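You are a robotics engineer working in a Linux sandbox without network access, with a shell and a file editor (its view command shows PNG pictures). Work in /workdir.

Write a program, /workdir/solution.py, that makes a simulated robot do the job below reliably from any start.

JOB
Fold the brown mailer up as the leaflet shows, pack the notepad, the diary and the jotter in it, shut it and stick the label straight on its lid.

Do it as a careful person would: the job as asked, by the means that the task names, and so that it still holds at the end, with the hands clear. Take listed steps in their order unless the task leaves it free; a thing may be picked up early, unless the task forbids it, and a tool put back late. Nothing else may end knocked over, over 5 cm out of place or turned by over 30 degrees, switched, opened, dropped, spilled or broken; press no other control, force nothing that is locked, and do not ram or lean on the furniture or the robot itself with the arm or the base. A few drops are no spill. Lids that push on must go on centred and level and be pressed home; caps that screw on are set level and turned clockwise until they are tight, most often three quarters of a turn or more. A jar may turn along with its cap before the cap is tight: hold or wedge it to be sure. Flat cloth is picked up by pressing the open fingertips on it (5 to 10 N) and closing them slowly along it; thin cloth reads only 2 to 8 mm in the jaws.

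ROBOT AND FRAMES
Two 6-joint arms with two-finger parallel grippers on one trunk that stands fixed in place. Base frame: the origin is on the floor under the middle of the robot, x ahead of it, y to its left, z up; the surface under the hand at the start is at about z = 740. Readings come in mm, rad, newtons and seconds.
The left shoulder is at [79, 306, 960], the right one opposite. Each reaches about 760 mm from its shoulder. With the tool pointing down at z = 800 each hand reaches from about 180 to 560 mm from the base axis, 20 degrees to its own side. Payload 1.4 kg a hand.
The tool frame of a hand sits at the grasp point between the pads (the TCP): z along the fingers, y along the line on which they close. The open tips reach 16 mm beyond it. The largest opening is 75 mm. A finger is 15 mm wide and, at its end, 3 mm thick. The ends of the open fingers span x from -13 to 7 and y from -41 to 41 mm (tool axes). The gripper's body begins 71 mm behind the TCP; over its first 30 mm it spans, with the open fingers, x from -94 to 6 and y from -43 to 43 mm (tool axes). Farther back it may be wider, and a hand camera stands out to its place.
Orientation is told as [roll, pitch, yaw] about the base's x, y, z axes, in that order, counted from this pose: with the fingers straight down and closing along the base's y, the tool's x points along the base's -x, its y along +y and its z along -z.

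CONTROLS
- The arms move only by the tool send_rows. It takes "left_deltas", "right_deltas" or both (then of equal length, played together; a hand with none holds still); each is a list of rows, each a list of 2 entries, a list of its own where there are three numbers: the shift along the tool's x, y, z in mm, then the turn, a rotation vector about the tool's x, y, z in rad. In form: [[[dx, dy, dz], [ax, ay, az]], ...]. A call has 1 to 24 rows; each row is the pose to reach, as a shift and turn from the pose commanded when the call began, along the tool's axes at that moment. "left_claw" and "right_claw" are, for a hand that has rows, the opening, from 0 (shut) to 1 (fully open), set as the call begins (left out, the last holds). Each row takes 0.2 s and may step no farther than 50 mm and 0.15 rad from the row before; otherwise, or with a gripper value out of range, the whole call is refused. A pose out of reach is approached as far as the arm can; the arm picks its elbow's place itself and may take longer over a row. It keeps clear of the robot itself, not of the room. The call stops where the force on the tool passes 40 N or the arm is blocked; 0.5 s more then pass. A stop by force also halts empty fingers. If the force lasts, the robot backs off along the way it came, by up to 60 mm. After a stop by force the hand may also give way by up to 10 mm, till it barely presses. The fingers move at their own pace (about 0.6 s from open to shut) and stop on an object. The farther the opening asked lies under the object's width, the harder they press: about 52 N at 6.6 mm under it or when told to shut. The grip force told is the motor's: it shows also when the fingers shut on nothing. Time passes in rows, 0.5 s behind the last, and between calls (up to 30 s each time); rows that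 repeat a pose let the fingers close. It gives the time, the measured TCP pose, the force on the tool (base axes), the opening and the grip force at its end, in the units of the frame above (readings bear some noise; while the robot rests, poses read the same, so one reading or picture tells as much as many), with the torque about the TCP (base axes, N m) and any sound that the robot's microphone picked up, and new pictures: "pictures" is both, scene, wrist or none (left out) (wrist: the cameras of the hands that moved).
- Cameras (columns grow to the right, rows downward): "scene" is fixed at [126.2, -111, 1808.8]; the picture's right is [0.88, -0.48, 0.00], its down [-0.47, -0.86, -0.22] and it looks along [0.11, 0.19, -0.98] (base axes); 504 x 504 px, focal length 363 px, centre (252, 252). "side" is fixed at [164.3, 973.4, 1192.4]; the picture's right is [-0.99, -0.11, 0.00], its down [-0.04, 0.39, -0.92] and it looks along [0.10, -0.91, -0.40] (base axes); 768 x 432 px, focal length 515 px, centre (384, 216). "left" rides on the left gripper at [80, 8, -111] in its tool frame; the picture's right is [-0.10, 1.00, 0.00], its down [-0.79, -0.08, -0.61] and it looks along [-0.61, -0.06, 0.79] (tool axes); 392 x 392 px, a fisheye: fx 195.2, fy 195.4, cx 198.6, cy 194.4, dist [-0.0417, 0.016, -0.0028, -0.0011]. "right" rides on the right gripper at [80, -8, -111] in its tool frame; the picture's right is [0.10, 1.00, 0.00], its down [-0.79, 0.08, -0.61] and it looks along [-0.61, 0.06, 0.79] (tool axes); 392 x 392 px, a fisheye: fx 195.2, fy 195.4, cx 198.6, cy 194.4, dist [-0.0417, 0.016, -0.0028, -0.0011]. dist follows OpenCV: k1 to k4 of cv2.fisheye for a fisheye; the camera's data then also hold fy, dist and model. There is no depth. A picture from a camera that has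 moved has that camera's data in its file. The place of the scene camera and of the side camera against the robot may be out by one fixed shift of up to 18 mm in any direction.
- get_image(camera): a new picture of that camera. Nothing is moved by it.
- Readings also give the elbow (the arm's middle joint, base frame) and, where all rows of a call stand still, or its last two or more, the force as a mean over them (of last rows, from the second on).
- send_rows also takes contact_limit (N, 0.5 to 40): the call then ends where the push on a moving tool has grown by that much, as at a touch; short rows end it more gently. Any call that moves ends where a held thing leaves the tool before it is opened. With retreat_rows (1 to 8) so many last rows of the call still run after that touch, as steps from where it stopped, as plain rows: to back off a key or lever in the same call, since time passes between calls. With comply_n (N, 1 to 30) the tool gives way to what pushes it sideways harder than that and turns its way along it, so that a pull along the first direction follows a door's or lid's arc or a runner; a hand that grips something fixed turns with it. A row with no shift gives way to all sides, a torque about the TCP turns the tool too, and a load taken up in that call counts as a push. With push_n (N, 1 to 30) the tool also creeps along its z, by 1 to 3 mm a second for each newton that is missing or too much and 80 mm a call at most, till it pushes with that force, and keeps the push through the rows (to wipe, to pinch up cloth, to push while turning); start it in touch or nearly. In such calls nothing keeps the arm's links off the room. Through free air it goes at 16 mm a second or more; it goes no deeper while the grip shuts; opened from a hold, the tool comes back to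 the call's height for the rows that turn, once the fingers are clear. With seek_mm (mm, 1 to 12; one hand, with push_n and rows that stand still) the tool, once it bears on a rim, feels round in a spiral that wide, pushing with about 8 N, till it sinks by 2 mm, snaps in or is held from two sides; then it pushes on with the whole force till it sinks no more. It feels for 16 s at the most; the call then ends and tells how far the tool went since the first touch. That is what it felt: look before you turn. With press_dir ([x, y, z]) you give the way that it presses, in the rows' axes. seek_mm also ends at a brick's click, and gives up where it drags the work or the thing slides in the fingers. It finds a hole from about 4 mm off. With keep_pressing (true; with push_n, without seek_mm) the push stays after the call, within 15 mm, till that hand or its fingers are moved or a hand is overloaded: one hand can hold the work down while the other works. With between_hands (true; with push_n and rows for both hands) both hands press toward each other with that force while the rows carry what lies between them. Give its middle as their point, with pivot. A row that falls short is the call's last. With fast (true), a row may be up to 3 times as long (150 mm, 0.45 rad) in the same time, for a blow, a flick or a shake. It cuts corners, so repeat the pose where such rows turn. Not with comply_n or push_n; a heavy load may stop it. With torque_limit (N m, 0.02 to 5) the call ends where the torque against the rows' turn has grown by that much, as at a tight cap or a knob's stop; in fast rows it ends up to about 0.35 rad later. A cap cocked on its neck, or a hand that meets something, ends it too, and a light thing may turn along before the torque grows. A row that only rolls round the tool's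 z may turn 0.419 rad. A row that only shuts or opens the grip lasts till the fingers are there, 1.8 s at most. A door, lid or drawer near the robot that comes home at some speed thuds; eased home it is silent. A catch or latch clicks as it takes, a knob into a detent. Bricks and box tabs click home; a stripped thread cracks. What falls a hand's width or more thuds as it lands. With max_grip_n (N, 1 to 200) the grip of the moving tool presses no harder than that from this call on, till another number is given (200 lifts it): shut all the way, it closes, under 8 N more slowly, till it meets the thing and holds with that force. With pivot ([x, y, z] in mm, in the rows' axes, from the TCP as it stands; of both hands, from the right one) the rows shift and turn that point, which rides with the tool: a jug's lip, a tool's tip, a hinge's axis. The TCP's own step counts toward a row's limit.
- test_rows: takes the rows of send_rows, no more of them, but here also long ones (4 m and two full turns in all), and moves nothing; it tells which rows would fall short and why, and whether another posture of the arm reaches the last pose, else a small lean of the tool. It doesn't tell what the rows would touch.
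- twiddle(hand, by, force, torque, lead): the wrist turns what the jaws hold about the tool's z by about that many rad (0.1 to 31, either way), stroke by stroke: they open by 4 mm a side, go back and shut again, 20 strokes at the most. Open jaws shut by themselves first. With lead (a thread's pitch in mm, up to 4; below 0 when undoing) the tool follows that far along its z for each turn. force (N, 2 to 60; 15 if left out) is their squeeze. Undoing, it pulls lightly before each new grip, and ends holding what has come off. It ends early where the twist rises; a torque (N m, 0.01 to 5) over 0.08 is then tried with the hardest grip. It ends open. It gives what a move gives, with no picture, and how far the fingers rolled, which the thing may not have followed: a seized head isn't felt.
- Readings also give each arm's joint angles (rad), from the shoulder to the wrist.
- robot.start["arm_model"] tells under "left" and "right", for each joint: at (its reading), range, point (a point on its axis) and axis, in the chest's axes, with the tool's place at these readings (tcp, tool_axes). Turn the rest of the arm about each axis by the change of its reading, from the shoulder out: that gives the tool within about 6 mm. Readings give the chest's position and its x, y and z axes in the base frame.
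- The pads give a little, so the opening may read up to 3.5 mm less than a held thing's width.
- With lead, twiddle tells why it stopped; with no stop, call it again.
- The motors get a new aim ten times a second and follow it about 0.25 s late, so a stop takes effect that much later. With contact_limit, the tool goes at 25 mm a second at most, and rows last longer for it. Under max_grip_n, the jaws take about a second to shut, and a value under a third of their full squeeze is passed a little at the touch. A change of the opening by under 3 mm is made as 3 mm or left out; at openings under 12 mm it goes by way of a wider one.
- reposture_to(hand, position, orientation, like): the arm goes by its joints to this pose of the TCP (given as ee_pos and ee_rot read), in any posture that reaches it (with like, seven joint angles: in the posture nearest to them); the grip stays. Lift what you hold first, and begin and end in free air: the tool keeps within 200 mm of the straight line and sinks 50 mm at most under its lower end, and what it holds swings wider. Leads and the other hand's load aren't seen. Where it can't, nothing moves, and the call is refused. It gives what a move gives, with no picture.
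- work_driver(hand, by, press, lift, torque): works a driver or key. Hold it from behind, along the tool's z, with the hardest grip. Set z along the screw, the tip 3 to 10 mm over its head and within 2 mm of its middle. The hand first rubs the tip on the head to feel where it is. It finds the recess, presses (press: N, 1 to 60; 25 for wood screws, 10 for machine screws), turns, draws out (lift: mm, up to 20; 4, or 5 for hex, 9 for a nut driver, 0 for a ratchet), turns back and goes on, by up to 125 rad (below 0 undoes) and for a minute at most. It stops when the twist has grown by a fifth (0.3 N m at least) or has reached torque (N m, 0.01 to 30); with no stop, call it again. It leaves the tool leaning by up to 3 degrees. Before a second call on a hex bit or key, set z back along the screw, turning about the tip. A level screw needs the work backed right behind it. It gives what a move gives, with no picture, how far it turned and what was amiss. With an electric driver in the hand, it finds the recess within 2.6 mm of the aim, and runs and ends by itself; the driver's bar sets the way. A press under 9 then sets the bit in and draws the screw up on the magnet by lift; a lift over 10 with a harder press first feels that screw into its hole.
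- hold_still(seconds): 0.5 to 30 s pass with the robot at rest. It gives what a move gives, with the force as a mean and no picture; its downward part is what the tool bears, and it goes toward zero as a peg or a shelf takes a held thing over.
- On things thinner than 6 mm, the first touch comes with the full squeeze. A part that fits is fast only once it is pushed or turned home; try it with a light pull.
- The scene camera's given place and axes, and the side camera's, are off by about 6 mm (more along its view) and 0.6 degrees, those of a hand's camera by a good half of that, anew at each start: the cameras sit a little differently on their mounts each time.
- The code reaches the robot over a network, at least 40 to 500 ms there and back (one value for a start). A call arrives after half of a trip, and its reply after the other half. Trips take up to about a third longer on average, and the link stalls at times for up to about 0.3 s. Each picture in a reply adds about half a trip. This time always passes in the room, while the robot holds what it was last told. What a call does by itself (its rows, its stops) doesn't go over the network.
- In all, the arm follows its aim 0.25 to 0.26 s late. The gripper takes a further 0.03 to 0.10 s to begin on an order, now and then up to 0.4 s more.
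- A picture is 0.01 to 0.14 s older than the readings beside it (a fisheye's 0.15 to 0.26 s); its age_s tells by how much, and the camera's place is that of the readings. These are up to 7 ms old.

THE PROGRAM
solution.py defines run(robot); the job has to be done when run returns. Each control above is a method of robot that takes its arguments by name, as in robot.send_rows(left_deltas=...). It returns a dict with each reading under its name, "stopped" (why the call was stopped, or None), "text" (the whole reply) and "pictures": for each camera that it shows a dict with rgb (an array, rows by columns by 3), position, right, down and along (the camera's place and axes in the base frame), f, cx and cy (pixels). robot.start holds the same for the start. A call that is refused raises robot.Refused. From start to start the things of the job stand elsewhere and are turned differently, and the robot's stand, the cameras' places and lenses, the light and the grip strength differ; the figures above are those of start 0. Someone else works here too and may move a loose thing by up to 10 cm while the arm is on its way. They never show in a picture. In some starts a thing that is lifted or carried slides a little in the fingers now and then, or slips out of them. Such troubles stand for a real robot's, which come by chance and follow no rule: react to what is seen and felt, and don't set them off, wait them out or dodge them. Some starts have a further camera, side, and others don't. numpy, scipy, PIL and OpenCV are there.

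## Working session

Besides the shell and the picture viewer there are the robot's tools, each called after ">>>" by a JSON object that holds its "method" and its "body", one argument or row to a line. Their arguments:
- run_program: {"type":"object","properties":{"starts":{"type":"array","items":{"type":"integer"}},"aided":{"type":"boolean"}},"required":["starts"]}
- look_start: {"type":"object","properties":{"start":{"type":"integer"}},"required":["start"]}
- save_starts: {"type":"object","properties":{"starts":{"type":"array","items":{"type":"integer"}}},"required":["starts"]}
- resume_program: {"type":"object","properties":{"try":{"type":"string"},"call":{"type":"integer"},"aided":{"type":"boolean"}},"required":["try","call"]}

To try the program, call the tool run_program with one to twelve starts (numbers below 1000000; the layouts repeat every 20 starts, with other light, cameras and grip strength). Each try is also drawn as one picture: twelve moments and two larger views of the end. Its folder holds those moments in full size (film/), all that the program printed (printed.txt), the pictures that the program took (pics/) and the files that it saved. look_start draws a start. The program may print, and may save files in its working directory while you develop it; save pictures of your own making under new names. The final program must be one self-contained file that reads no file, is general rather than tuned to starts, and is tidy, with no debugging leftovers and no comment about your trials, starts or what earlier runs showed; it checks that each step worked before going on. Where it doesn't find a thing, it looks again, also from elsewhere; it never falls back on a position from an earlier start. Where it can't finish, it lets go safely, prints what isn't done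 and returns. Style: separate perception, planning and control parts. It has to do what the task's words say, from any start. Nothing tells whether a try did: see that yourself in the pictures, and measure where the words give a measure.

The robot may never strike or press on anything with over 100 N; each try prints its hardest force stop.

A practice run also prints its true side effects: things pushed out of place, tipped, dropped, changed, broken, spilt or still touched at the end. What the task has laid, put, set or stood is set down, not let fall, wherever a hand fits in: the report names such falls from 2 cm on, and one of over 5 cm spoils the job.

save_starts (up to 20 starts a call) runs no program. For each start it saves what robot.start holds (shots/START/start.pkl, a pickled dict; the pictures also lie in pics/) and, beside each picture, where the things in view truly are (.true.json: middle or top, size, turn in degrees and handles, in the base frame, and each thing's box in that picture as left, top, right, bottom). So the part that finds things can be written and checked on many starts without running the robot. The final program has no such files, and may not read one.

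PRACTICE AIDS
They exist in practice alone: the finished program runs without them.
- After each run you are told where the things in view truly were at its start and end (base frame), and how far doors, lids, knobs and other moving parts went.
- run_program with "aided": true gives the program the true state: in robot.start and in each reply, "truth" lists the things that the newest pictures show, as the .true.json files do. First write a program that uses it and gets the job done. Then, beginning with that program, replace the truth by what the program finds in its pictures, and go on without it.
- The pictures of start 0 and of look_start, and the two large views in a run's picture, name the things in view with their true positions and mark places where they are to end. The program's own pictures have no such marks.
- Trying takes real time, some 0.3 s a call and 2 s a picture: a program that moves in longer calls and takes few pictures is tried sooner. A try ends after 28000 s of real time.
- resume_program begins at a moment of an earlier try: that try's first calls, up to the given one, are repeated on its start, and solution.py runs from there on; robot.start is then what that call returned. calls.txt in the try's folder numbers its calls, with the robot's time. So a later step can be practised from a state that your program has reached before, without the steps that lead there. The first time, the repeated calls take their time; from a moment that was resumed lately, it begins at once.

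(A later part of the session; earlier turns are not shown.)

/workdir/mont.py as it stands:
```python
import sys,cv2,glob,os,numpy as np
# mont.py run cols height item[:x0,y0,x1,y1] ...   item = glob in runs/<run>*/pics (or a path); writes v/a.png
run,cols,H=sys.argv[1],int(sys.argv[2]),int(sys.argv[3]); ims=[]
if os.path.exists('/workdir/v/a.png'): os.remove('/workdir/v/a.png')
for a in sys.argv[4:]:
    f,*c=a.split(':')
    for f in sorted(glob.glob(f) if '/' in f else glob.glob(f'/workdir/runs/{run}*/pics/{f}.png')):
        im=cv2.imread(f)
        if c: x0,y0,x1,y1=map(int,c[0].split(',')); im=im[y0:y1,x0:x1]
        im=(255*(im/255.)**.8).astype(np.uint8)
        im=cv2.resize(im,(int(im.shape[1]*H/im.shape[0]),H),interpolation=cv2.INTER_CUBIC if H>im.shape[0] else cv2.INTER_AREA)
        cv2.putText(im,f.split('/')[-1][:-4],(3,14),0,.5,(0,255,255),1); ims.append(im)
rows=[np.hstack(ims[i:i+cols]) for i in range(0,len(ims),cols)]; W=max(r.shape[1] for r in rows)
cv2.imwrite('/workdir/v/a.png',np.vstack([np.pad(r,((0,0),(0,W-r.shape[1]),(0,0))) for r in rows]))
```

>>> {"method": "run_program", "body": {
  "starts": [21,22,23,26,27,28,29,30],
  "aided": true
}}

```text
start 21: the program ran to its end; ended at 618 s after 372 calls; force stops 0; side effects: none; picture: runs/129_start21/film.png
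truly, at the start (base frame, mm): brown mailer middle [372.0, -110.0, 741.0], turned -75.0 degrees; notepad middle [590.0, 138.0, 748.0], turned 18.0 degrees; brown mailer inside top [376.0, -109.0, 743.0], turned -75.0 degrees; diary middle [588.0, 274.0, 748.0], turned 36.0 degrees; jotter middle [435.0, 228.0, 748.0], turned 89.0 degrees; label middle [449.0, -439.0, 815.0], turned -111.0 degrees; brown mailer front wall middle [287.0, -132.0, 741.0], turned to 0.0 degrees (shut 90.0, open 0.0); brown mailer left inner wall middle [321.0, 85.0, 741.0], turned to 0.0 degrees (shut 90.0, open 0.0); brown mailer left wall top middle [329.0, 54.0, 741.0], turned to 0.0 degrees (shut 90.0, open 0.0); brown mailer left outer wall middle [338.0, 23.0, 741.0], turned to 0.0 degrees (shut 90.0, open 0.0); brown mailer left back ear middle [423.0, 38.0, 741.0], turned to 0.0 degrees (shut 90.0, open 0.0); brown mailer right front ear middle [321.0, -259.0, 741.0], turned to -0.0 degrees (shut 90.0, open 0.0); brown mailer left front ear middle [255.0, -5.0, 741.0], turned to -0.0 degrees (shut 90.0, open 0.0); brown mailer right outer wall middle [407.0, -243.0, 741.0], turned to 0.0 degrees (shut 90.0, open 0.0); brown mailer back wall middle [458.0, -88.0, 741.0], turned to -0.0 degrees (shut 90.0, open 0.0); brown mailer right wall top middle [415.0, -275.0, 741.0], turned to 0.0 degrees (shut 90.0, open 0.0)
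truly, at the end (base frame, mm): brown mailer middle [375.0, -6.0, 741.0], turned -90.0 degrees; notepad middle [503.0, 485.0, 748.0], turned 21.0 degrees; brown mailer inside top [379.0, -6.0, 743.0], turned -90.0 degrees; diary middle [480.0, 537.0, 748.0], turned 20.0 degrees; jotter middle [414.0, 311.0, 748.0], turned 89.0 degrees; label middle [449.0, -439.0, 815.0], turned -111.0 degrees; brown mailer left lid wing middle [428.0, 110.0, 859.0], turned to 26.7 degrees (shut 90.0, open 0.0); brown mailer left wall top middle [375.0, 99.0, 800.0], turned to 81.2 degrees (shut 90.0, open 0.0); brown mailer left outer wall middle [375.0, 102.0, 771.0], turned to 89.6 degrees (shut 90.0, open 0.0); brown mailer left inner wall middle [375.0, 95.0, 772.0], turned to 98.0 degrees (shut 90.0, open 0.0); brown mailer lid middle [438.0, -6.0, 857.0], turned to -2.0 degrees (shut 90.0, open 0.0); brown mailer tuck flap middle [443.0, -6.0, 940.0], turned to -0.8 degrees (shut 90.0, open 0.0); brown mailer front wall middle [316.0, -6.0, 770.0], turned to 89.9 degrees (shut 90.0, open 0.0); brown mailer right lid wing middle [438.0, -124.0, 858.0], turned to 0.2 degrees (shut 90.0, open 0.0); brown mailer back wall middle [435.0, -6.0, 771.0], turned to 89.0 degrees (shut 90.0, open 0.0); label feeder middle [485.0, -452.0, 777.0], turned -111.0 degrees
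truly, parts that move: brown mailer front wall turns from 90 (shut) to 0 (open) degrees: 0 at the start, 0 to 161.4 on the way, 89.9 at the end; brown mailer left inner wall turns from 90 (shut) to 0 (open) degrees: 0 at the start, -5.7 to 112 on the way, 98 at the end; brown mailer left wall top turns from 90 (shut) to 0 (open) degrees: 0 at the start, -3.8 to 98 on the way, 81.2 at the end; brown mailer left outer wall turns from 90 (shut) to 0 (open) degrees: 0 at the start, 0 to 90 on the way, 89.6 at the end; brown mailer left back ear turns from 90 (shut) to 0 (open) degrees: 0 at the start, 0 to 172 on the way, 89.5 at the end; brown mailer right front ear turns from 90 (shut) to 0 (open) degrees: -0 at the start, -78.8 to 172 on the way, 89.5 at the end; brown mailer left front ear turns from 90 (shut) to 0 (open) degrees: -0 at the start, -78.8 to 162.8 on the way, 89.5 at the end; brown mailer right outer wall turns from 90 (shut) to 0 (open) degrees: 0 at the start, 0 to 90.4 on the way, 89.6 at the end

start 22: the program ran to its end; ended at 671 s after 491 calls; force stops 0; side effects: none; picture: runs/129_start22/film.png
truly, at the start (base frame, mm): brown mailer middle [403.0, 29.0, 741.0], turned -122.0 degrees; notepad middle [375.0, 424.0, 748.0], turned -41.0 degrees; brown mailer inside top [406.0, 27.0, 743.0], turned -122.0 degrees; diary middle [430.0, 302.0, 748.0], turned 110.0 degrees; jotter middle [638.0, 253.0, 748.0], turned -19.0 degrees; label middle [423.0, -355.0, 815.0], turned -111.0 degrees; label feeder middle [459.0, -369.0, 777.0], turned -111.0 degrees; brown mailer left front ear middle [400.0, 186.0, 741.0], turned to -0.0 degrees (shut 90.0, open 0.0); brown mailer front wall middle [329.0, 76.0, 741.0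], turned to 0.0 degrees (shut 90.0, open 0.0); brown mailer right inner wall middle [295.0, -141.0, 741.0], turned to 0.0 degrees (shut 90.0, open 0.0); brown mailer left outer wall middle [477.0, 145.0, 741.0], turned to -0.0 degrees (shut 90.0, open 0.0); brown mailer left wall top middle [494.0, 172.0, 741.0], turned to 0.0 degrees (shut 90.0, open 0.0); brown mailer left inner wall middle [511.0, 199.0, 741.0], turned to 0.0 degrees (shut 90.0, open 0.0); brown mailer right wall top middle [312.0, -114.0, 741.0], turned to 0.0 degrees (shut 90.0, open 0.0); brown mailer right back ear middle [406.0, -128.0, 741.0], turned to 0.0 degrees (shut 90.0, open 0.0); brown mailer right lid wing middle [488.0, -165.0, 741.0], turned to 0.0 degrees (shut 90.0, open 0.0)
truly, at the end (base frame, mm): brown mailer inside top [346.0, -13.0, 743.0], turned -94.0 degrees; label middle [353.0, -40.0, 799.0], turned -99.0 degrees; brown mailer lid middle [343.0, -13.0, 797.0], turned to 91.2 degrees (shut 90.0, open 0.0); brown mailer back wall middle [401.0, -17.0, 771.0], turned to 91.1 degrees (shut 90.0, open 0.0); brown mailer right wall top middle [335.0, -118.0, 800.0], turned to 81.2 degrees (shut 90.0, open 0.0); brown mailer left wall top middle [350.0, 92.0, 800.0], turned to 80.4 degrees (shut 90.0, open 0.0); brown mailer right inner wall middle [335.0, -114.0, 772.0], turned to 98.0 degrees (shut 90.0, open 0.0); brown mailer tuck flap middle [286.0, -9.0, 769.0], turned to 88.4 degrees (shut 90.0, open 0.0); brown mailer front wall middle [283.0, -9.0, 770.0], turned to 89.3 degrees (shut 90.0, open 0.0); brown mailer right outer wall middle [335.0, -121.0, 771.0], turned to 89.6 degrees (shut 90.0, open 0.0); brown mailer left lid wing middle [349.0, 80.0, 776.0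], turned to 101.8 degrees (shut 90.0, open 0.0); brown mailer left inner wall middle [350.0, 88.0, 772.0], turned to 98.8 degrees (shut 90.0, open 0.0); brown mailer left outer wall middle [350.0, 96.0, 771.0], turned to 89.6 degrees (shut 90.0, open 0.0); brown mailer left front ear middle [317.0, 94.0, 770.0], turned to 89.5 degrees (shut 90.0, open 0.0); label feeder middle [459.0, -369.0, 777.0], turned -111.0 degrees
truly, parts that move: brown mailer left front ear turns from 90 (shut) to 0 (open) degrees: -0 at the start, -78.4 to 164.5 on the way, 89.5 at the end; brown mailer front wall turns from 90 (shut) to 0 (open) degrees: 0 at the start, 0 to 161.3 on the way, 89.3 at the end; brown mailer right inner wall turns from 90 (shut) to 0 (open) degrees: 0 at the start, 0 to 105.6 on the way, 98 at the end; brown mailer left outer wall turns from 90 (shut) to 0 (open) degrees: -0 at the start, -0 to 90.4 on the way, 89.6 at the end; brown mailer left wall top turns from 90 (shut) to 0 (open) degrees: 0 at the start, 0 to 98.1 on the way, 80.4 at the end; brown mailer left inner wall turns from 90 (shut) to 0 (open) degrees: 0 at the start, 0 to 108.1 on the way, 98.8 at the end; brown mailer right wall top turns from 90 (shut) to 0 (open) degrees: 0 at the start, 0 to 98.7 on the way, 81.2 at the end; brown mailer right back ear turns from 90 (shut) to 0 (open) degrees: 0 at the start, 0 to 172 on the way, 89.5 at the end

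start 23: the program ran to its end; ended at 841 s after 578 calls; force stops 0; side effects: none; picture: runs/129_start23/film.png
truly, at the start (base frame, mm): brown mailer middle [353.0, 103.0, 741.0], turned -89.0 degrees; notepad middle [314.0, 564.0, 748.0], turned 166.0 degrees; brown mailer inside top [357.0, 104.0, 743.0], turned -89.0 degrees; diary middle [454.0, 553.0, 748.0], turned -152.0 degrees; jotter middle [511.0, 375.0, 748.0], turned 42.0 degrees; label middle [245.0, -223.0, 815.0], turned -55.0 degrees; brown mailer right front ear middle [269.0, -29.0, 741.0], turned to -0.0 degrees (shut 90.0, open 0.0); brown mailer left inner wall middle [350.0, 305.0, 741.0], turned to 0.0 degrees (shut 90.0, open 0.0); brown mailer right outer wall middle [356.0, -34.0, 741.0], turned to -0.0 degrees (shut 90.0, open 0.0); brown mailer front wall middle [265.0, 102.0, 741.0], turned to 0.0 degrees (shut 90.0, open 0.0); brown mailer right wall top middle [356.0, -66.0, 741.0], turned to 0.0 degrees (shut 90.0, open 0.0); brown mailer left wall top middle [350.0, 273.0, 741.0], turned to 0.0 degrees (shut 90.0, open 0.0); brown mailer right inner wall middle [357.0, -98.0, 741.0], turned to 0.0 degrees (shut 90.0, open 0.0); label feeder middle [276.0, -201.0, 777.0], turned -55.0 degrees; brown mailer left outer wall middle [351.0, 241.0, 741.0], turned to -0.0 degrees (shut 90.0, open 0.0); brown mailer right back ear middle [442.0, -26.0, 741.0], turned to 0.0 degrees (shut 90.0, open 0.0)
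truly, at the end (base frame, mm): brown mailer middle [370.0, 45.0, 741.0], turned -76.0 degrees; label middle [245.0, -223.0, 815.0], turned -55.0 degrees; brown mailer left wall top middle [345.0, 147.0, 800.0], turned to 86.2 degrees (shut 90.0, open 0.0); brown mailer right wall top middle [395.0, -58.0, 800.0], turned to 79.5 degrees (shut 90.0, open 0.0); brown mailer left lid wing middle [348.0, 135.0, 776.0], turned to 102.2 degrees (shut 90.0, open 0.0); brown mailer left inner wall middle [346.0, 143.0, 771.0], turned to 93.1 degrees (shut 90.0, open 0.0); brown mailer left outer wall middle [344.0, 150.0, 771.0], turned to 89.5 degrees (shut 90.0, open 0.0); brown mailer right inner wall middle [394.0, -54.0, 772.0], turned to 99.7 degrees (shut 90.0, open 0.0); brown mailer right outer wall middle [395.0, -61.0, 771.0], turned to 89.6 degrees (shut 90.0, open 0.0); brown mailer lid middle [370.0, 45.0, 797.0], turned to 91.2 degrees (shut 90.0, open 0.0); brown mailer tuck flap middle [315.0, 31.0, 769.0], turned to 88.3 degrees (shut 90.0, open 0.0); brown mailer front wall middle [312.0, 31.0, 770.0], turned to 89.3 degrees (shut 90.0, open 0.0); brown mailer back wall middle [427.0, 58.0, 771.0], turned to 91.1 degrees (shut 90.0, open 0.0); label feeder middle [276.0, -201.0, 777.0], turned -55.0 degrees; leaflet middle [744.0, 55.0, 873.0], turned -89.0 degrees
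truly, parts that move: brown mailer right front ear turns from 90 (shut) to 0 (open) degrees: -0 at the start, -78.8 to 171.8 on the way, 89.5 at the end; brown mailer left inner wall turns from 90 (shut) to 0 (open) degrees: 0 at the start, 0 to 110.1 on the way, 93.1 at the end; brown mailer right outer wall turns from 90 (shut) to 0 (open) degrees: -0 at the start, -0 to 90.3 on the way, 89.6 at the end; brown mailer front wall turns from 90 (shut) to 0 (open) degrees: 0 at the start, 0 to 161.7 on the way, 89.3 at the end; brown mailer right wall top turns from 90 (shut) to 0 (open) degrees: 0 at the start, 0 to 98.3 on the way, 79.5 at the end; brown mailer left wall top turns from 90 (shut) to 0 (open) degrees: 0 at the start, 0 to 98.1 on the way, 86.2 at the end; brown mailer right inner wall turns from 90 (shut) to 0 (open) degrees: 0 at the start, 0 to 112.4 on the way, 99.7 at the end; brown mailer left outer wall turns from 90 (shut) to 0 (open) degrees: -0 at the start, -0 to 90.4 on the way, 89.5 at the end

start 26: the program ran to its end; ended at 821 s after 486 calls; force stops 0; side effects: none; picture: runs/129_start26/film.png
truly, at the start (base frame, mm): brown mailer middle [308.0, 43.0, 741.0], turned -94.0 degrees; notepad middle [228.0, 411.0, 748.0], turned -172.0 degrees; brown mailer inside top [312.0, 43.0, 743.0], turned -94.0 degrees; diary middle [419.0, 458.0, 748.0], turned -47.0 degrees; jotter middle [546.0, 340.0, 748.0], turned 119.0 degrees; label middle [406.0, -203.0, 815.0], turned -95.0 degrees; brown mailer front wall middle [221.0, 48.0, 741.0], turned to 0.0 degrees (shut 90.0, open 0.0); brown mailer left inner wall middle [321.0, 244.0, 741.0], turned to 0.0 degrees (shut 90.0, open 0.0); brown mailer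 left wall top middle [319.0, 212.0, 741.0], turned to 0.0 degrees (shut 90.0, open 0.0); brown mailer right front ear middle [213.0, -82.0, 741.0], turned to -0.0 degrees (shut 90.0, open 0.0); brown mailer right outer wall middle [299.0, -94.0, 741.0], turned to 0.0 degrees (shut 90.0, open 0.0); brown mailer back wall middle [396.0, 37.0, 741.0], turned to -0.0 degrees (shut 90.0, open 0.0); brown mailer left outer wall middle [317.0, 180.0, 741.0], turned to 0.0 degrees (shut 90.0, open 0.0); brown mailer right wall top middle [297.0, -127.0, 741.0], turned to 0.0 degrees (shut 90.0, open 0.0); brown mailer left front ear middle [230.0, 179.0, 741.0], turned to -0.0 degrees (shut 90.0, open 0.0); brown mailer right back ear middle [386.0, -93.0, 741.0], turned to 0.0 degrees (shut 90.0, open 0.0)
truly, at the end (base frame, mm): brown mailer inside top [347.0, 26.0, 743.0], turned -91.0 degrees; label middle [354.0, 0.0, 799.0], turned -95.0 degrees; brown mailer lid middle [343.0, 26.0, 797.0], turned to 91.1 degrees (shut 90.0, open 0.0); brown mailer back wall middle [401.0, 26.0, 771.0], turned to 91.2 degrees (shut 90.0, open 0.0); brown mailer right wall top middle [342.0, -79.0, 800.0], turned to 80.7 degrees (shut 90.0, open 0.0); brown mailer left wall top middle [344.0, 132.0, 800.0], turned to 89.5 degrees (shut 90.0, open 0.0); brown mailer right inner wall middle [342.0, -75.0, 772.0], turned to 98.5 degrees (shut 90.0, open 0.0); brown mailer tuck flap middle [286.0, 27.0, 769.0], turned to 88.5 degrees (shut 90.0, open 0.0); brown mailer front wall middle [283.0, 27.0, 770.0], turned to 89.2 degrees (shut 90.0, open 0.0); brown mailer left lid wing middle [344.0, 119.0, 776.0], turned to 102.7 degrees (shut 90.0, open 0.0); brown mailer right outer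 wall middle [342.0, -82.0, 771.0], turned to 89.6 degrees (shut 90.0, open 0.0); brown mailer left inner wall middle [344.0, 128.0, 771.0], turned to 89.8 degrees (shut 90.0, open 0.0); brown mailer left outer wall middle [344.0, 135.0, 771.0], turned to 89.5 degrees (shut 90.0, open 0.0); brown mailer left front ear middle [310.0, 132.0, 770.0], turned to 89.5 degrees (shut 90.0, open 0.0); label feeder middle [443.0, -207.0, 777.0], turned -95.0 degrees; leaflet middle [755.0, 53.0, 873.0], turned -94.0 degrees
truly, parts that move: brown mailer front wall turns from 90 (shut) to 0 (open) degrees: 0 at the start, 0 to 161.8 on the way, 89.2 at the end; brown mailer left inner wall turns from 90 (shut) to 0 (open) degrees: 0 at the start, 0 to 110.9 on the way, 89.8 at the end; brown mailer left wall top turns from 90 (shut) to 0 (open) degrees: 0 at the start, 0 to 98 on the way, 89.5 at the end; brown mailer right front ear turns from 90 (shut) to 0 (open) degrees: -0 at the start, -78.8 to 170.2 on the way, 89.5 at the end; brown mailer right outer wall turns from 90 (shut) to 0 (open) degrees: 0 at the start, 0 to 90.4 on the way, 89.6 at the end; brown mailer back wall turns from 90 (shut) to 0 (open) degrees: -0 at the start, -0 to 92.3 on the way, 91.2 at the end; brown mailer left outer wall turns from 90 (shut) to 0 (open) degrees: 0 at the start, 0 to 90.4 on the way, 89.5 at the end; brown mailer right wall top turns from 90 (shut) to 0 (open) degrees: 0 at the start, 0 to 98.1 on the way, 80.7 at the end

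start 27: the program ran to its end; ended at 375 s after 229 calls; force stops 0; side effects: order box is still touched; order box lid is still touched; order box left dust is still touched; order box right side is still touched; order box right inner is still touched; picture: runs/129_start27/film.png
truly, at the start (base frame, mm): brown mailer middle [265.0, 85.0, 741.0], turned -102.0 degrees; notepad middle [542.0, 285.0, 748.0], turned 98.0 degrees; brown mailer inside top [269.0, 84.0, 743.0], turned -102.0 degrees; diary middle [421.0, 236.0, 748.0], turned -64.0 degrees; jotter middle [385.0, 360.0, 748.0], turned -20.0 degrees; label middle [347.0, -341.0, 815.0], turned -57.0 degrees; brown mailer right outer wall middle [238.0, -50.0, 741.0], turned to 0.0 degrees (shut 90.0, open 0.0); brown mailer right wall top middle [231.0, -81.0, 741.0], turned to 0.0 degrees (shut 90.0, open 0.0); brown mailer right back ear middle [324.0, -61.0, 741.0], turned to 0.0 degrees (shut 90.0, open 0.0); brown mailer right inner wall middle [225.0, -112.0, 741.0], turned to 0.0 degrees (shut 90.0, open 0.0); brown mailer right front ear middle [154.0, -26.0, 741.0], turned to -0.0 degrees (shut 90.0, open 0.0); brown mailer back wall middle [352.0, 67.0, 741.0], turned to -0.0 degrees (shut 90.0, open 0.0); brown mailer front wall middle [179.0, 103.0, 741.0], turned to 0.0 degrees (shut 90.0, open 0.0); brown mailer right lid wing middle [414.0, -66.0, 741.0], turned to 0.0 degrees (shut 90.0, open 0.0); brown mailer left inner wall middle [306.0, 283.0, 741.0], turned to 0.0 degrees (shut 90.0, open 0.0); brown mailer left wall top middle [300.0, 252.0, 741.0], turned to 0.0 degrees (shut 90.0, open 0.0)
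truly, at the end (base frame, mm): brown mailer middle [373.0, 75.0, 741.0], turned -87.0 degrees; notepad middle [520.0, 364.0, 748.0], turned 98.0 degrees; brown mailer inside top [377.0, 75.0, 743.0], turned -87.0 degrees; diary middle [433.0, 473.0, 748.0], turned -64.0 degrees; jotter middle [341.0, 460.0, 748.0], turned 61.0 degrees; label middle [347.0, -341.0, 815.0], turned -57.0 degrees; brown mailer right front ear middle [345.0, -32.0, 770.0], turned to 89.5 degrees (shut 90.0, open 0.0); brown mailer right outer wall middle [379.0, -34.0, 771.0], turned to 89.1 degrees (shut 90.0, open 0.0); brown mailer right inner wall middle [379.0, -22.0, 773.0], turned to 95.7 degrees (shut 90.0, open 0.0); brown mailer left lid wing middle [429.0, 197.0, 858.0], turned to 4.1 degrees (shut 90.0, open 0.0); brown mailer right wall top middle [379.0, -31.0, 800.0], turned to 75.2 degrees (shut 90.0, open 0.0); brown mailer left back ear middle [401.0, 182.0, 771.0], turned to 89.3 degrees (shut 90.0, open 0.0); brown mailer lid middle [438.0, 79.0, 857.0], turned to 2.8 degrees (shut 90.0, open 0.0); brown mailer front wall middle [313.0, 71.0, 770.0], turned to 87.4 degrees (shut 90.0, open 0.0); brown mailer tuck flap middle [440.0, 79.0, 940.0], turned to 0.1 degrees (shut 90.0, open 0.0); brown mailer back wall middle [434.0, 79.0, 771.0], turned to 85.7 degrees (shut 90.0, open 0.0)
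truly, parts that move: brown mailer right outer wall turns from 90 (shut) to 0 (open) degrees: 0 at the start, 0 to 90.4 on the way, 89.1 at the end; brown mailer right wall top turns from 90 (shut) to 0 (open) degrees: 0 at the start, 0 to 97.9 on the way, 75.2 at the end; brown mailer right back ear turns from 90 (shut) to 0 (open) degrees: 0 at the start, 0 to 171.9 on the way, 89.4 at the end; brown mailer right inner wall turns from 90 (shut) to 0 (open) degrees: 0 at the start, 0 to 95.8 on the way, 95.7 at the end; brown mailer right front ear turns from 90 (shut) to 0 (open) degrees: -0 at the start, -78.9 to 172 on the way, 89.5 at the end; brown mailer back wall turns from 90 (shut) to 0 (open) degrees: -0 at the start, -0 to 92.2 on the way, 85.7 at the end; brown mailer front wall turns from 90 (shut) to 0 (open) degrees: 0 at the start, 0 to 161.7 on the way, 87.4 at the end; brown mailer right lid wing turns from 90 (shut) to 0 (open) degrees: 0 at the start, 0 to 0.3 on the way, 0.2 at the end

start 28: the program ran to its end; ended at 640 s after 396 calls; force stops 0; side effects: order box lid is still touched; order box right dust is still touched; order box left dust is still touched; picture: runs/129_start28/film.png
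truly, at the start (base frame, mm): brown mailer middle [422.0, -48.0, 741.0], turned -117.0 degrees; notepad middle [329.0, 241.0, 748.0], turned -89.0 degrees; brown mailer inside top [426.0, -49.0, 743.0], turned -117.0 degrees; diary middle [505.0, 324.0, 748.0], turned 72.0 degrees; jotter middle [629.0, 169.0, 748.0], turned 8.0 degrees; label middle [554.0, -349.0, 815.0], turned -94.0 degrees; brown mailer right front ear middle [286.0, -125.0, 741.0], turned to -0.0 degrees (shut 90.0, open 0.0); brown mailer right outer wall middle [360.0, -170.0, 741.0], turned to -0.0 degrees (shut 90.0, open 0.0); brown mailer right wall top middle [345.0, -199.0, 741.0], turned to 0.0 degrees (shut 90.0, open 0.0); brown mailer right inner wall middle [331.0, -227.0, 741.0], turned to 0.0 degrees (shut 90.0, open 0.0); brown mailer front wall middle [344.0, -8.0, 741.0], turned to 0.0 degrees (shut 90.0, open 0.0); brown mailer right back ear middle [440.0, -204.0, 741.0], turned to 0.0 degrees (shut 90.0, open 0.0); brown mailer back wall middle [501.0, -87.0, 741.0], turned to -0.0 degrees (shut 90.0, open 0.0); brown mailer right lid wing middle [525.0, -233.0, 741.0], turned to 0.0 degrees (shut 90.0, open 0.0); brown mailer left front ear middle [404.0, 108.0, 741.0], turned to -0.0 degrees (shut 90.0, open 0.0); brown mailer left outer wall middle [484.0, 75.0, 741.0], turned to -0.0 degrees (shut 90.0, open 0.0)
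truly, at the end (base frame, mm): brown mailer middle [346.0, -5.0, 741.0], turned -93.0 degrees; notepad middle [346.0, -4.0, 751.0], turned -93.0 degrees; brown mailer inside top [350.0, -5.0, 743.0], turned -93.0 degrees; diary middle [337.0, -6.0, 767.0], turned 88.0 degrees; jotter middle [340.0, -9.0, 783.0], turned -92.0 degrees; label middle [554.0, -349.0, 815.0], turned -94.0 degrees; brown mailer right lid wing middle [396.0, -84.0, 858.0], turned to 172.0 degrees (shut 90.0, open 0.0); brown mailer left lid wing middle [410.0, 110.0, 858.0], turned to 3.1 degrees (shut 90.0, open 0.0); brown mailer right wall top middle [340.0, -110.0, 800.0], turned to 79.3 degrees (shut 90.0, open 0.0); brown mailer lid middle [404.0, -8.0, 857.0], turned to 0.9 degrees (shut 90.0, open 0.0); brown mailer left wall top middle [352.0, 100.0, 800.0], turned to 80.5 degrees (shut 90.0, open 0.0); brown mailer right inner wall middle [340.0, -106.0, 772.0], turned to 99.8 degrees (shut 90.0, open 0.0); brown mailer left inner wall middle [352.0, 96.0, 772.0], turned to 98.7 degrees (shut 90.0, open 0.0); brown mailer right outer wall middle [340.0, -113.0, 771.0], turned to 89.6 degrees (shut 90.0, open 0.0); brown mailer left outer wall middle [352.0, 103.0, 771.0], turned to 89.6 degrees (shut 90.0, open 0.0); brown mailer tuck flap middle [379.0, -7.0, 923.0], turned to 67.7 degrees (shut 90.0, open 0.0)
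truly, parts that move: brown mailer right front ear turns from 90 (shut) to 0 (open) degrees: -0 at the start, -29.5 to 172 on the way, 89.5 at the end; brown mailer right outer wall turns from 90 (shut) to 0 (open) degrees: -0 at the start, -0 to 90.4 on the way, 89.6 at the end; brown mailer right wall top turns from 90 (shut) to 0 (open) degrees: 0 at the start, 0 to 94.2 on the way, 79.3 at the end; brown mailer right inner wall turns from 90 (shut) to 0 (open) degrees: 0 at the start, 0 to 111.8 on the way, 99.8 at the end; brown mailer front wall turns from 90 (shut) to 0 (open) degrees: 0 at the start, 0 to 147.5 on the way, 89.4 at the end; brown mailer right back ear turns from 90 (shut) to 0 (open) degrees: 0 at the start, 0 to 172 on the way, 89.5 at the end; brown mailer back wall turns from 90 (shut) to 0 (open) degrees: -0 at the start, -0 to 92.2 on the way, 90.2 at the end; brown mailer right lid wing turns from 90 (shut) to 0 (open) degrees: 0 at the start, 0 to 172 on the way, 172 at the end

start 29: the program ran to its end; ended at 713 s after 453 calls; force stops 0; side effects: order label is still touched; picture: runs/129_start29/film.png
truly, at the start (base frame, mm): brown mailer middle [421.0, -20.0, 741.0], turned -69.0 degrees; notepad middle [482.0, 272.0, 748.0], turned -30.0 degrees; brown mailer inside top [425.0, -19.0, 743.0], turned -69.0 degrees; diary middle [471.0, 402.0, 748.0], turned 72.0 degrees; jotter middle [633.0, 285.0, 748.0], turned 145.0 degrees; label middle [440.0, -356.0, 815.0], turned -63.0 degrees; brown mailer front wall middle [339.0, -52.0, 741.0], turned to 0.0 degrees (shut 90.0, open 0.0); brown mailer right front ear middle [388.0, -174.0, 741.0], turned to -0.0 degrees (shut 90.0, open 0.0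); brown mailer left front ear middle [292.0, 70.0, 741.0], turned to -0.0 degrees (shut 90.0, open 0.0); brown mailer left inner wall middle [347.0, 167.0, 741.0], turned to 0.0 degrees (shut 90.0, open 0.0); brown mailer right outer wall middle [471.0, -148.0, 741.0], turned to -0.0 degrees (shut 90.0, open 0.0); brown mailer left wall top middle [359.0, 138.0, 741.0], turned to 0.0 degrees (shut 90.0, open 0.0); brown mailer right wall top middle [483.0, -178.0, 741.0], turned to 0.0 degrees (shut 90.0, open 0.0); brown mailer left outer wall middle [371.0, 108.0, 741.0], turned to -0.0 degrees (shut 90.0, open 0.0); brown mailer back wall middle [503.0, 12.0, 741.0], turned to -0.0 degrees (shut 90.0, open 0.0); brown mailer right inner wall middle [495.0, -208.0, 741.0], turned to 0.0 degrees (shut 90.0, open 0.0)
truly, at the end (base frame, mm): brown mailer middle [363.0, -7.0, 741.0], turned -90.0 degrees; label middle [376.0, -25.0, 877.0], turned -90.0 degrees; brown mailer left wall top middle [364.0, 98.0, 800.0], turned to 80.8 degrees (shut 90.0, open 0.0); brown mailer lid middle [363.0, -7.0, 797.0], turned to 91.0 degrees (shut 90.0, open 0.0); brown mailer left lid wing middle [363.0, 86.0, 776.0], turned to 102.4 degrees (shut 90.0, open 0.0); brown mailer left inner wall middle [364.0, 95.0, 772.0], turned to 98.4 degrees (shut 90.0, open 0.0); brown mailer left outer wall middle [364.0, 102.0, 771.0], turned to 89.6 degrees (shut 90.0, open 0.0); brown mailer right wall top middle [363.0, -112.0, 800.0], turned to 80.2 degrees (shut 90.0, open 0.0); brown mailer back wall middle [422.0, -7.0, 771.0], turned to 91.3 degrees (shut 90.0, open 0.0); brown mailer tuck flap middle [307.0, -6.0, 769.0], turned to 88.6 degrees (shut 90.0, open 0.0); brown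 mailer front wall middle [304.0, -6.0, 770.0], turned to 89.1 degrees (shut 90.0, open 0.0); brown mailer right inner wall middle [363.0, -108.0, 772.0], turned to 99.0 degrees (shut 90.0, open 0.0); brown mailer right outer wall middle [363.0, -115.0, 771.0], turned to 89.6 degrees (shut 90.0, open 0.0); label feeder middle [474.0, -339.0, 777.0], turned -63.0 degrees; leaflet middle [844.0, -4.0, 873.0], turned -90.0 degrees
truly, parts that move: brown mailer front wall turns from 90 (shut) to 0 (open) degrees: 0 at the start, 0 to 161.4 on the way, 89.1 at the end; brown mailer right front ear turns from 90 (shut) to 0 (open) degrees: -0 at the start, -78.9 to 168.8 on the way, 89.5 at the end; brown mailer left front ear turns from 90 (shut) to 0 (open) degrees: -0 at the start, -78.9 to 161.3 on the way, 89.5 at the end; brown mailer left inner wall turns from 90 (shut) to 0 (open) degrees: 0 at the start, 0 to 108.8 on the way, 98.4 at the end; brown mailer right outer wall turns from 90 (shut) to 0 (open) degrees: -0 at the start, -0 to 90.4 on the way, 89.6 at the end; brown mailer left wall top turns from 90 (shut) to 0 (open) degrees: 0 at the start, 0 to 98.1 on the way, 80.8 at the end; brown mailer right wall top turns from 90 (shut) to 0 (open) degrees: 0 at the start, 0 to 97.3 on the way, 80.2 at the end; brown mailer left outer wall turns from 90 (shut) to 0 (open) degrees: -0 at the start, -0 to 90.2 on the way, 89.6 at the end

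start 30: the program ran to its end; ended at 109 s after 64 calls; force stops 0; side effects: none; picture: runs/129_start30/film.png
truly, at the start (base frame, mm): brown mailer middle [249.0, -35.0, 741.0], turned -81.0 degrees; notepad middle [499.0, 280.0, 748.0], turned -34.0 degrees; brown mailer inside top [253.0, -35.0, 743.0], turned -81.0 degrees; diary middle [220.0, 232.0, 748.0], turned 175.0 degrees; jotter middle [486.0, 165.0, 748.0], turned -14.0 degrees; label middle [357.0, -345.0, 815.0], turned -126.0 degrees; brown mailer right back ear middle [355.0, -151.0, 741.0], turned to 0.0 degrees (shut 90.0, open 0.0); brown mailer back wall middle [336.0, -21.0, 741.0], turned to -0.0 degrees (shut 90.0, open 0.0); brown mailer left back ear middle [313.0, 108.0, 741.0], turned to 0.0 degrees (shut 90.0, open 0.0); brown mailer right outer wall middle [270.0, -171.0, 741.0], turned to 0.0 degrees (shut 90.0, open 0.0); brown mailer left lid wing middle [403.0, 109.0, 741.0], turned to 0.0 degrees (shut 90.0, open 0.0); brown mailer right lid wing middle [441.0, -124.0, 741.0], turned to 0.0 degrees (shut 90.0, open 0.0); brown mailer right wall top middle [275.0, -203.0, 741.0], turned to 0.0 degrees (shut 90.0, open 0.0); brown mailer lid middle [421.0, -8.0, 741.0], turned to -0.0 degrees (shut 90.0, open 0.0); brown mailer left inner wall middle [217.0, 164.0, 741.0], turned to 0.0 degrees (shut 90.0, open 0.0); brown mailer left wall top middle [222.0, 132.0, 741.0], turned to 0.0 degrees (shut 90.0, open 0.0)
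truly, at the end (base frame, mm): brown mailer middle [249.0, -35.0, 741.0], turned -81.0 degrees; notepad middle [499.0, 280.0, 748.0], turned -34.0 degrees; brown mailer inside top [253.0, -35.0, 743.0], turned -81.0 degrees; diary middle [220.0, 232.0, 748.0], turned 175.0 degrees; jotter middle [486.0, 165.0, 748.0], turned -14.0 degrees; label middle [357.0, -345.0, 815.0], turned -126.0 degrees; brown mailer right back ear middle [355.0, -151.0, 741.0], turned to 0.0 degrees (shut 90.0, open 0.0); brown mailer left back ear middle [313.0, 108.0, 741.0], turned to 0.0 degrees (shut 90.0, open 0.0); brown mailer right outer wall middle [270.0, -171.0, 741.0], turned to 0.0 degrees (shut 90.0, open 0.0); brown mailer back wall middle [336.0, -21.0, 741.0], turned to -0.0 degrees (shut 90.0, open 0.0); brown mailer left lid wing middle [403.0, 109.0, 741.0], turned to 0.0 degrees (shut 90.0, open 0.0); brown mailer right wall top middle [275.0, -203.0, 741.0], turned to 0.0 degrees (shut 90.0, open 0.0); brown mailer right lid wing middle [441.0, -124.0, 741.0], turned to 0.0 degrees (shut 90.0, open 0.0); brown mailer lid middle [421.0, -8.0, 741.0], turned to -0.0 degrees (shut 90.0, open 0.0); brown mailer left outer wall middle [227.0, 100.0, 741.0], turned to 0.0 degrees (shut 90.0, open 0.0); brown mailer right inner wall middle [281.0, -234.0, 741.0], turned to 0.0 degrees (shut 90.0, open 0.0)
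truly, parts that move: brown mailer right back ear turns from 90 (shut) to 0 (open) degrees: 0 at the start, 0 to 0 on the way, 0 at the end; brown mailer back wall turns from 90 (shut) to 0 (open) degrees: -0 at the start, -0 to -0 on the way, -0 at the end; brown mailer left back ear turns from 90 (shut) to 0 (open) degrees: 0 at the start, 0 to 0 on the way, 0 at the end; brown mailer right outer wall turns from 90 (shut) to 0 (open) degrees: 0 at the start, 0 to 0 on the way, 0 at the end; brown mailer left lid wing turns from 90 (shut) to 0 (open) degrees: 0 at the start, 0 to 0 on the way, 0 at the end; brown mailer right lid wing turns from 90 (shut) to 0 (open) degrees: 0 at the start, 0 to 0 on the way, 0 at the end; brown mailer right wall top turns from 90 (shut) to 0 (open) degrees: 0 at the start, 0 to 0 on the way, 0 at the end; brown mailer lid turns from 90 (shut) to 0 (open) degrees: -0 at the start, -0 to -0 on the way, -0 at the end
```

```bash
cd /workdir; for d in runs/129_*; do echo "## $d"; grep -E 'BLOCKED|EXC|label|rect|hold |stopped|== done' $d/log.txt | cut -c1-190 | sed -E 's/ +/ /g'; done
```

```text
## runs/129_start21
 BLOCKED the notepad is not between the fingers fetch/pack
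 BLOCKED the notepad is not between the fingers fetch/pack
 BLOCKED the notepad is not between the fingers fetch/pack
 BLOCKED the notepad is not between the fingers fetch/pack
EXC Failed the notepad does not get into the mailer [('pack', 1906)]
## runs/129_start22
 [395] swing_lid_down/shut: stopped in row 13 (right hand): the held thing left the tool; the commanded pose is now the measured one
 [408] rect sight (0.7,-2.3,0.8) drop 1.44 ('true', array([-1., -2., 0.]))
 hold 42 0 1 station [338. -9.] -3 label [ 423. -350.] -20
 [451] rect align (-13.4,6.5,5.8) drop 0.58 ('true', array([-7., 4., -3.]))
 [488] rect inspect (13.2,-6.9,-5.4) drop 0.99 ('true', array([11., -6., -1.]))
== done @488 cpu 79
 label (array([ 13., -26., 59.]), np.float64(-5.7), 2)
## runs/129_start23
 [368] swing_lid_down/shut: stopped in row 7 (right hand): the held thing left the tool; the commanded pose is now the measured one
 [381] rect sight (-3.2,-1.3,1.5) drop 1.32 ('true', array([-4., 1., 0.]))
 hold 35 45 -1 station [360. 45.] 20 label [ 241. -225.] 34
 [436] rect sight (-3.2,-1.2,1.8) drop 1.37 ('true', array([-4., 1., 0.]))
 hold 35 45 -1 station [360. 43.] 20 label [ 241. -225.] 35
 [491] rect sight (-2.8,-1.1,1.7) drop 1.37 ('true', array([-4., 1., 0.]))
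 hold 35 45 -1 station [360. 44.] 20 label [ 241. -224.] 35
 [534] rect sight (-3.7,-1.7,1.9) drop 1.33 ('true', array([-4., 1., 0.]))
 hold 35 45 -1 station [360. 43.] 20 label [ 241. -225.] 35
EXC Failed the label cannot be taken [('stick', 2102)]
## runs/129_start26
 [393] swing_lid_down/shut: stopped in row 17 (right hand): the held thing left the tool; the commanded pose is now the measured one
 [406] rect sight (-0.7,0.7,-4.5) drop 1.31 ('true', array([-2., 2., 0.]))
 hold 50 0 1 station [357. 28.] 0 label [ 422. -203.] -4
 [446] rect align (-10.1,6.3,5.1) drop 0.85 ('true', array([-4., 3., -3.]))
 [483] rect inspect (9.9,-7.2,-5.2) drop 0.92 ('true', array([10., -7., -1.]))
== done @483 cpu 80
 label (array([ 12., -27., 59.]), np.float64(-5.0), 2)
## runs/129_start27
EXC Failed the right wall does not click into the floor [('fold_right_wall', 1552), ('lock_side', 1809)]
## runs/129_start28
EXC Failed the left wing does not fold [('fold_flaps', 1974)]
## runs/129_start29
 BLOCKED the jotter is not between the fingers fetch/pack
 [404] swing_lid_down/shut: stopped in row 9 (right hand): the held thing left the tool; the commanded pose is now the measured one
 [417] rect sight (1.6,0.3,-0.3) drop 1.49 ('true', array([1., 1., 0.]))
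 hold 35 -30 1 station [356. -5.] 0 label [ 436. -353.] 27
 [448] rect align (13.2,7.7,7.4) drop 0.59 ('true', array([-8., 2., -4.]))
 BLOCKED the left hand falls short travel/lay
EXC Blocked the left hand falls short [('stick', 2099), ('lay', 2162), ('travel', 1394)]
## runs/129_start30
EXC Failed the flat mailer is not found lying still [('survey', 1447)]
```

```bash
cd /workdir && ./lg 129_start21 | sed -n '2,12p;/== 8/,$p' | cut -c1-150; ./lg 129_start29 | sed -n '/== 8/,/== 9/p' | cut -c1-150;  ./lg 129_start27 | sed -n '2,16p;/== 5/,$p' | cut -c1-150; ./lg 129_start28 | sed -n '/== 4/,/== 5/p;/== 9/,$p' | cut -c1-150
```

```text
== 0 survey @0
 offset [-11. 3.] 0.2 errs ['3,1,1', '-1,1,0', '-0,-1,-0', '2,3,3']
 stations [335. 0.] [390. 0.] [400. 0.] [360. 0.]
== 1 make_room @38
 [41] slide_one diary [574. 279.] 36 moved 0 err -1,1,0
 [51] slide_one diary [524. 312.] 36 moved 3 err -2,1,0
 [54] slide_one jotter [422. 230.] 90 moved 1 err -1,-2,1
 [72] slide_one jotter [402. 309.] 90 moved 7 err 1,-6,1
 [75] slide_one notepad [581. 142.] 18 moved 1 err 3,-1,-1
 [86] slide_one notepad [509. 423.] 22 moved 3 err 2,1,0
== 2 place_blank @86
== 8 pack @316
 [319] fetch notepad [509. 423.] 21 moved 0 err 2,1,-0
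 [321] fetch notepad [511. 424.] 22 moved 2 err ?
 BLOCKED the notepad is not between the fingers fetch/pack
 [329] packed notepad False (array([145., 432., 8.]), -68, 0)
 [332] fetch notepad [507. 432.] 22 moved 8 err 1,2,-0
 [334] fetch notepad [509. 432.] 23 moved 2 err ?
 BLOCKED the notepad is not between the fingers fetch/pack
 [342] packed notepad False (array([136., 467., 8.]), -67, 0)
 [345] fetch notepad [497. 467.] 23 moved 37 err 1,2,-0
 [347] fetch notepad [499. 466.] 23 moved 2 err ?
 BLOCKED the notepad is not between the fingers fetch/pack
 [355] packed notepad False (array([133., 476., 8.]), -68, 0)
 [358] fetch notepad [495. 476.] 22 moved 11 err 1,2,-1
 [360] fetch notepad [497. 475.] 22 moved 3 err ?
 BLOCKED the notepad is not between the fingers fetch/pack
 [368] packed notepad False (array([129., 491., 8.]), -69, 0)
EXC Failed the notepad does not get into the mailer [('pack', 1906)]
 [368] at exc l [-24 215 131] e[1 -0 1] F[2 1 -1] w68 | r [-43 -330 200] e[1 -3 0] F[-1 1 -0] w30
 [372] exc (364,-3,0)
END
== 8 pack @246
 [249] fetch notepad [372. 315.] 149 moved 1 err 2,-2,0
 [251] fetch notepad [372. 314.] 149 moved 1 err ?
 [259] loc stow (362,-2,-1)
 [267] packed notepad True (array([-5., 2., 11.]), -1, 0)
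 [270] fetch diary [457. 405.] 72 moved 1 err -4,-0,-0
 [272] fetch diary [457. 405.] 73 moved 0 err ?
 [281] loc stow (357,-3,-1)
 [289] packed diary True (array([-4., 2., 27.]), -1, 0)
 [292] fetch jotter [621. 292.] 145 moved 4 err -3,2,-0
 [297] fetch jotter [580. 287.] 142 moved 41 err -43,-3,-3
 [302] fetch jotter [590. 292.] 144 moved 10 err -34,2,-1
 BLOCKED the jotter is not between the fingers fetch/pack
 [310] packed jotter False (array([273., 301., 8.]), 51, 0)
 [313] fetch jotter [630. 296.] 141 moved 41 err -3,3,0
 [316] slide_one jotter [630. 296.] 141 moved 0 err -3,2,0
 [326] slide_one jotter [529. 294.] 141 moved 7 err 0,-1,1
 [328] fetch jotter [528. 293.] 140 moved 1 err ?
 [336] loc stow (357,-3,-1)
 [344] packed jotter True (array([-1., 3., 43.]), 0, 0)
== 9 fold_flaps @344
== 0 survey @0
 offset [8. 4.] 0.8 errs ['-1,0,0', '0,-1,-1', '-3,2,-1', '2,0,5']
 stations [335. 10.] [390. 65.] [400. 0.] [360. 0.]
== 1 make_room @38
 [41] slide_one notepad [547. 292.] 98 moved 0 err -1,0,-1
 [51] slide_one notepad [523. 372.] 99 moved 4 err -1,1,-0
 [54] slide_one diary [428. 241.] 116 moved 0 err 1,-1,-0
 [64] slide_one diary [437. 478.] 118 moved 3 err 1,-1,1
== 2 place_blank @64
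 [67] loc place_blank (274,89,-11)
 [78] loc bring (329,14,4)
== 3 raise_back_wall @78
 [85] loc pry_wing (329,14,4)
 [95] loc raise_back_wall (329,14,4) Lw=13
 [107] loc raise_back_wall (331,16,3) back=43
== 5 fold_ears @143
 [149] loc fold_ears (392,68,4) front=82 Lfe=86
 [155] loc fold_ears (392,68,4) back=31 Lbe=89
 [162] loc fold_ears (392,68,4) front=90 m0.28
 [167] loc fold_ears (392,68,4)
 [173] loc fold_ears (392,68,4) Rfe=89
 [179] loc fold_ears (391,68,3) Rbe=90
== 6 fold_right_wall @179
 [189] loc fold_right_wall (390,77,4) back=37
 [200] loc fold_right_wall (390,77,4) Ro=38 THINKS Rbe=82
 [208] loc fold_right_wall (386,78,6) back=87 Lw=2 THINKS Lw=15 Rbe=82
 [213] loc fold_right_wall (383,80,5) THINKS Lw=14
EXC Failed the right wall does not click into the floor [('fold_right_wall', 1552), ('lock_side', 1809)]
 [225] at exc l [60 79 101] e[-8 5 -9] F[3 -1 22] w2 | r [-13 -103 3] e[-4 -2 -19] F[2 1 2] w18
 [229] exc (381,80,4) Ri=96 Ro=89 Rt=75
END
== 4 raise_front_wall @120
 [125] loc raise_front_wall (341,2,2) tilt43
 [133] loc bend_front_wall (340,-0,2) front=98
 [137] loc bend_front_wall (388,2,5) front=89
 [144] loc raise_front_wall (387,1,5) front=52
 [156] loc raise_front_wall (390,2,4) front=84 Lfe=-13 Rfe=-13 THINKS Lfe=-41 Rfe=-40 m0.32
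== 5 fold_ears @156
== 9 fold_flaps @332
 [335] loc fold_flaps (357,-4,-0)
 [343] loc fold_flaps (354,-5,0) Lw=0
 [356] loc fold_flaps (353,-4,-1) tuck=68
 [366] loc fold_flaps (352,-4,-1) Rw=172 THINKS Rw=0
 [376] loc fold_flaps (352,-4,-2)
 [384] loc fold_flaps (353,-4,-3)
 [392] loc fold_flaps (354,-3,-3)
EXC Failed the left wing does not fold [('fold_flaps', 1974)]
 [392] at exc l [59 73 108] e[4 1 2] F[6 2 7] w2 | r [58 -71 104] e[-2 -2 -2] F[1 -2 7] w5
 [396] exc (353,-3,-3)
END
```

```bash
cd /workdir && python3 mont.py 129 4 330 'runs/129_start21/pics/p321_left.png' 'runs/129_start29/pics/p29[247]_left.png' 'runs/129_start27/pics/p22[89]_exc_*.png' 'runs/129_start28/pics/p39[56]_exc_*.png'; ls runs/129_start30/pics/*.png | sed 's/.*\///' | tr '\n' ' '; ls runs/129_start2[1789]/pics/*exc*png
```

```text
000_left.png 000_right.png 000_scene.png 000_side.png 002_scene.png 003_left.png 004_right.png 006_left.png 007_right.png 011_left.png 012_right.png 014_left.png 016_right.png 019_left.png 020_right.png 023_left.png 024_right.png 027_left.png 028_right.png 031_left.png 032_right.png 035_left.png 036_right.png 039_scene.png 041_scene.png 042_left.png 043_right.png 045_left.png 046_right.png 049_left.png 050_right.png 053_left.png 054_right.png 057_left.png 058_right.png 061_left.png 062_right.png 065_left.png 066_right.png 068_left.png 070_right.png 072_left.png 074_right.png 077_scene.png 078_side.png 079_scene.png 080_left.png 081_right.png p002_scene.png p003_left.png p004_right.png p006_left.png p007_right.png p009_left.png p010_right.png p012_left.png p013_right.png p015_left.png p016_right.png p018_left.png p019_right.png p021_left.png p022_right.png p024_left.png p025_right.png p027_left.png p028_right.png p030_scene.png p032_scene.png p033_left.png p034_right.png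 p036_left.png p037_right.png p039_left.png p040_right.png p042_left.png p043_right.png p045_left.png p046_right.png p048_left.png p049_right.png p051_left.png p052_right.png p054_left.png p055_right.png p057_left.png p058_right.png p060_scene.png p061_exc_side.png p062_exc_scene.png p063_exc_left.png p064_exc_right.png runs/129_start21/pics/p369_exc_side.png
runs/129_start21/pics/p370_exc_scene.png
runs/129_start21/pics/p371_exc_left.png
runs/129_start21/pics/p372_exc_right.png
runs/129_start27/pics/p226_exc_side.png
runs/129_start27/pics/p227_exc_scene.png
runs/129_start27/pics/p228_exc_left.png
runs/129_start27/pics/p229_exc_right.png
runs/129_start28/pics/p393_exc_side.png
runs/129_start28/pics/p394_exc_scene.png
runs/129_start28/pics/p395_exc_left.png
runs/129_start28/pics/p396_exc_right.png
runs/129_start29/pics/p450_exc_side.png
runs/129_start29/pics/p451_exc_scene.png
runs/129_start29/pics/p452_exc_left.png
runs/129_start29/pics/p453_exc_right.png
```

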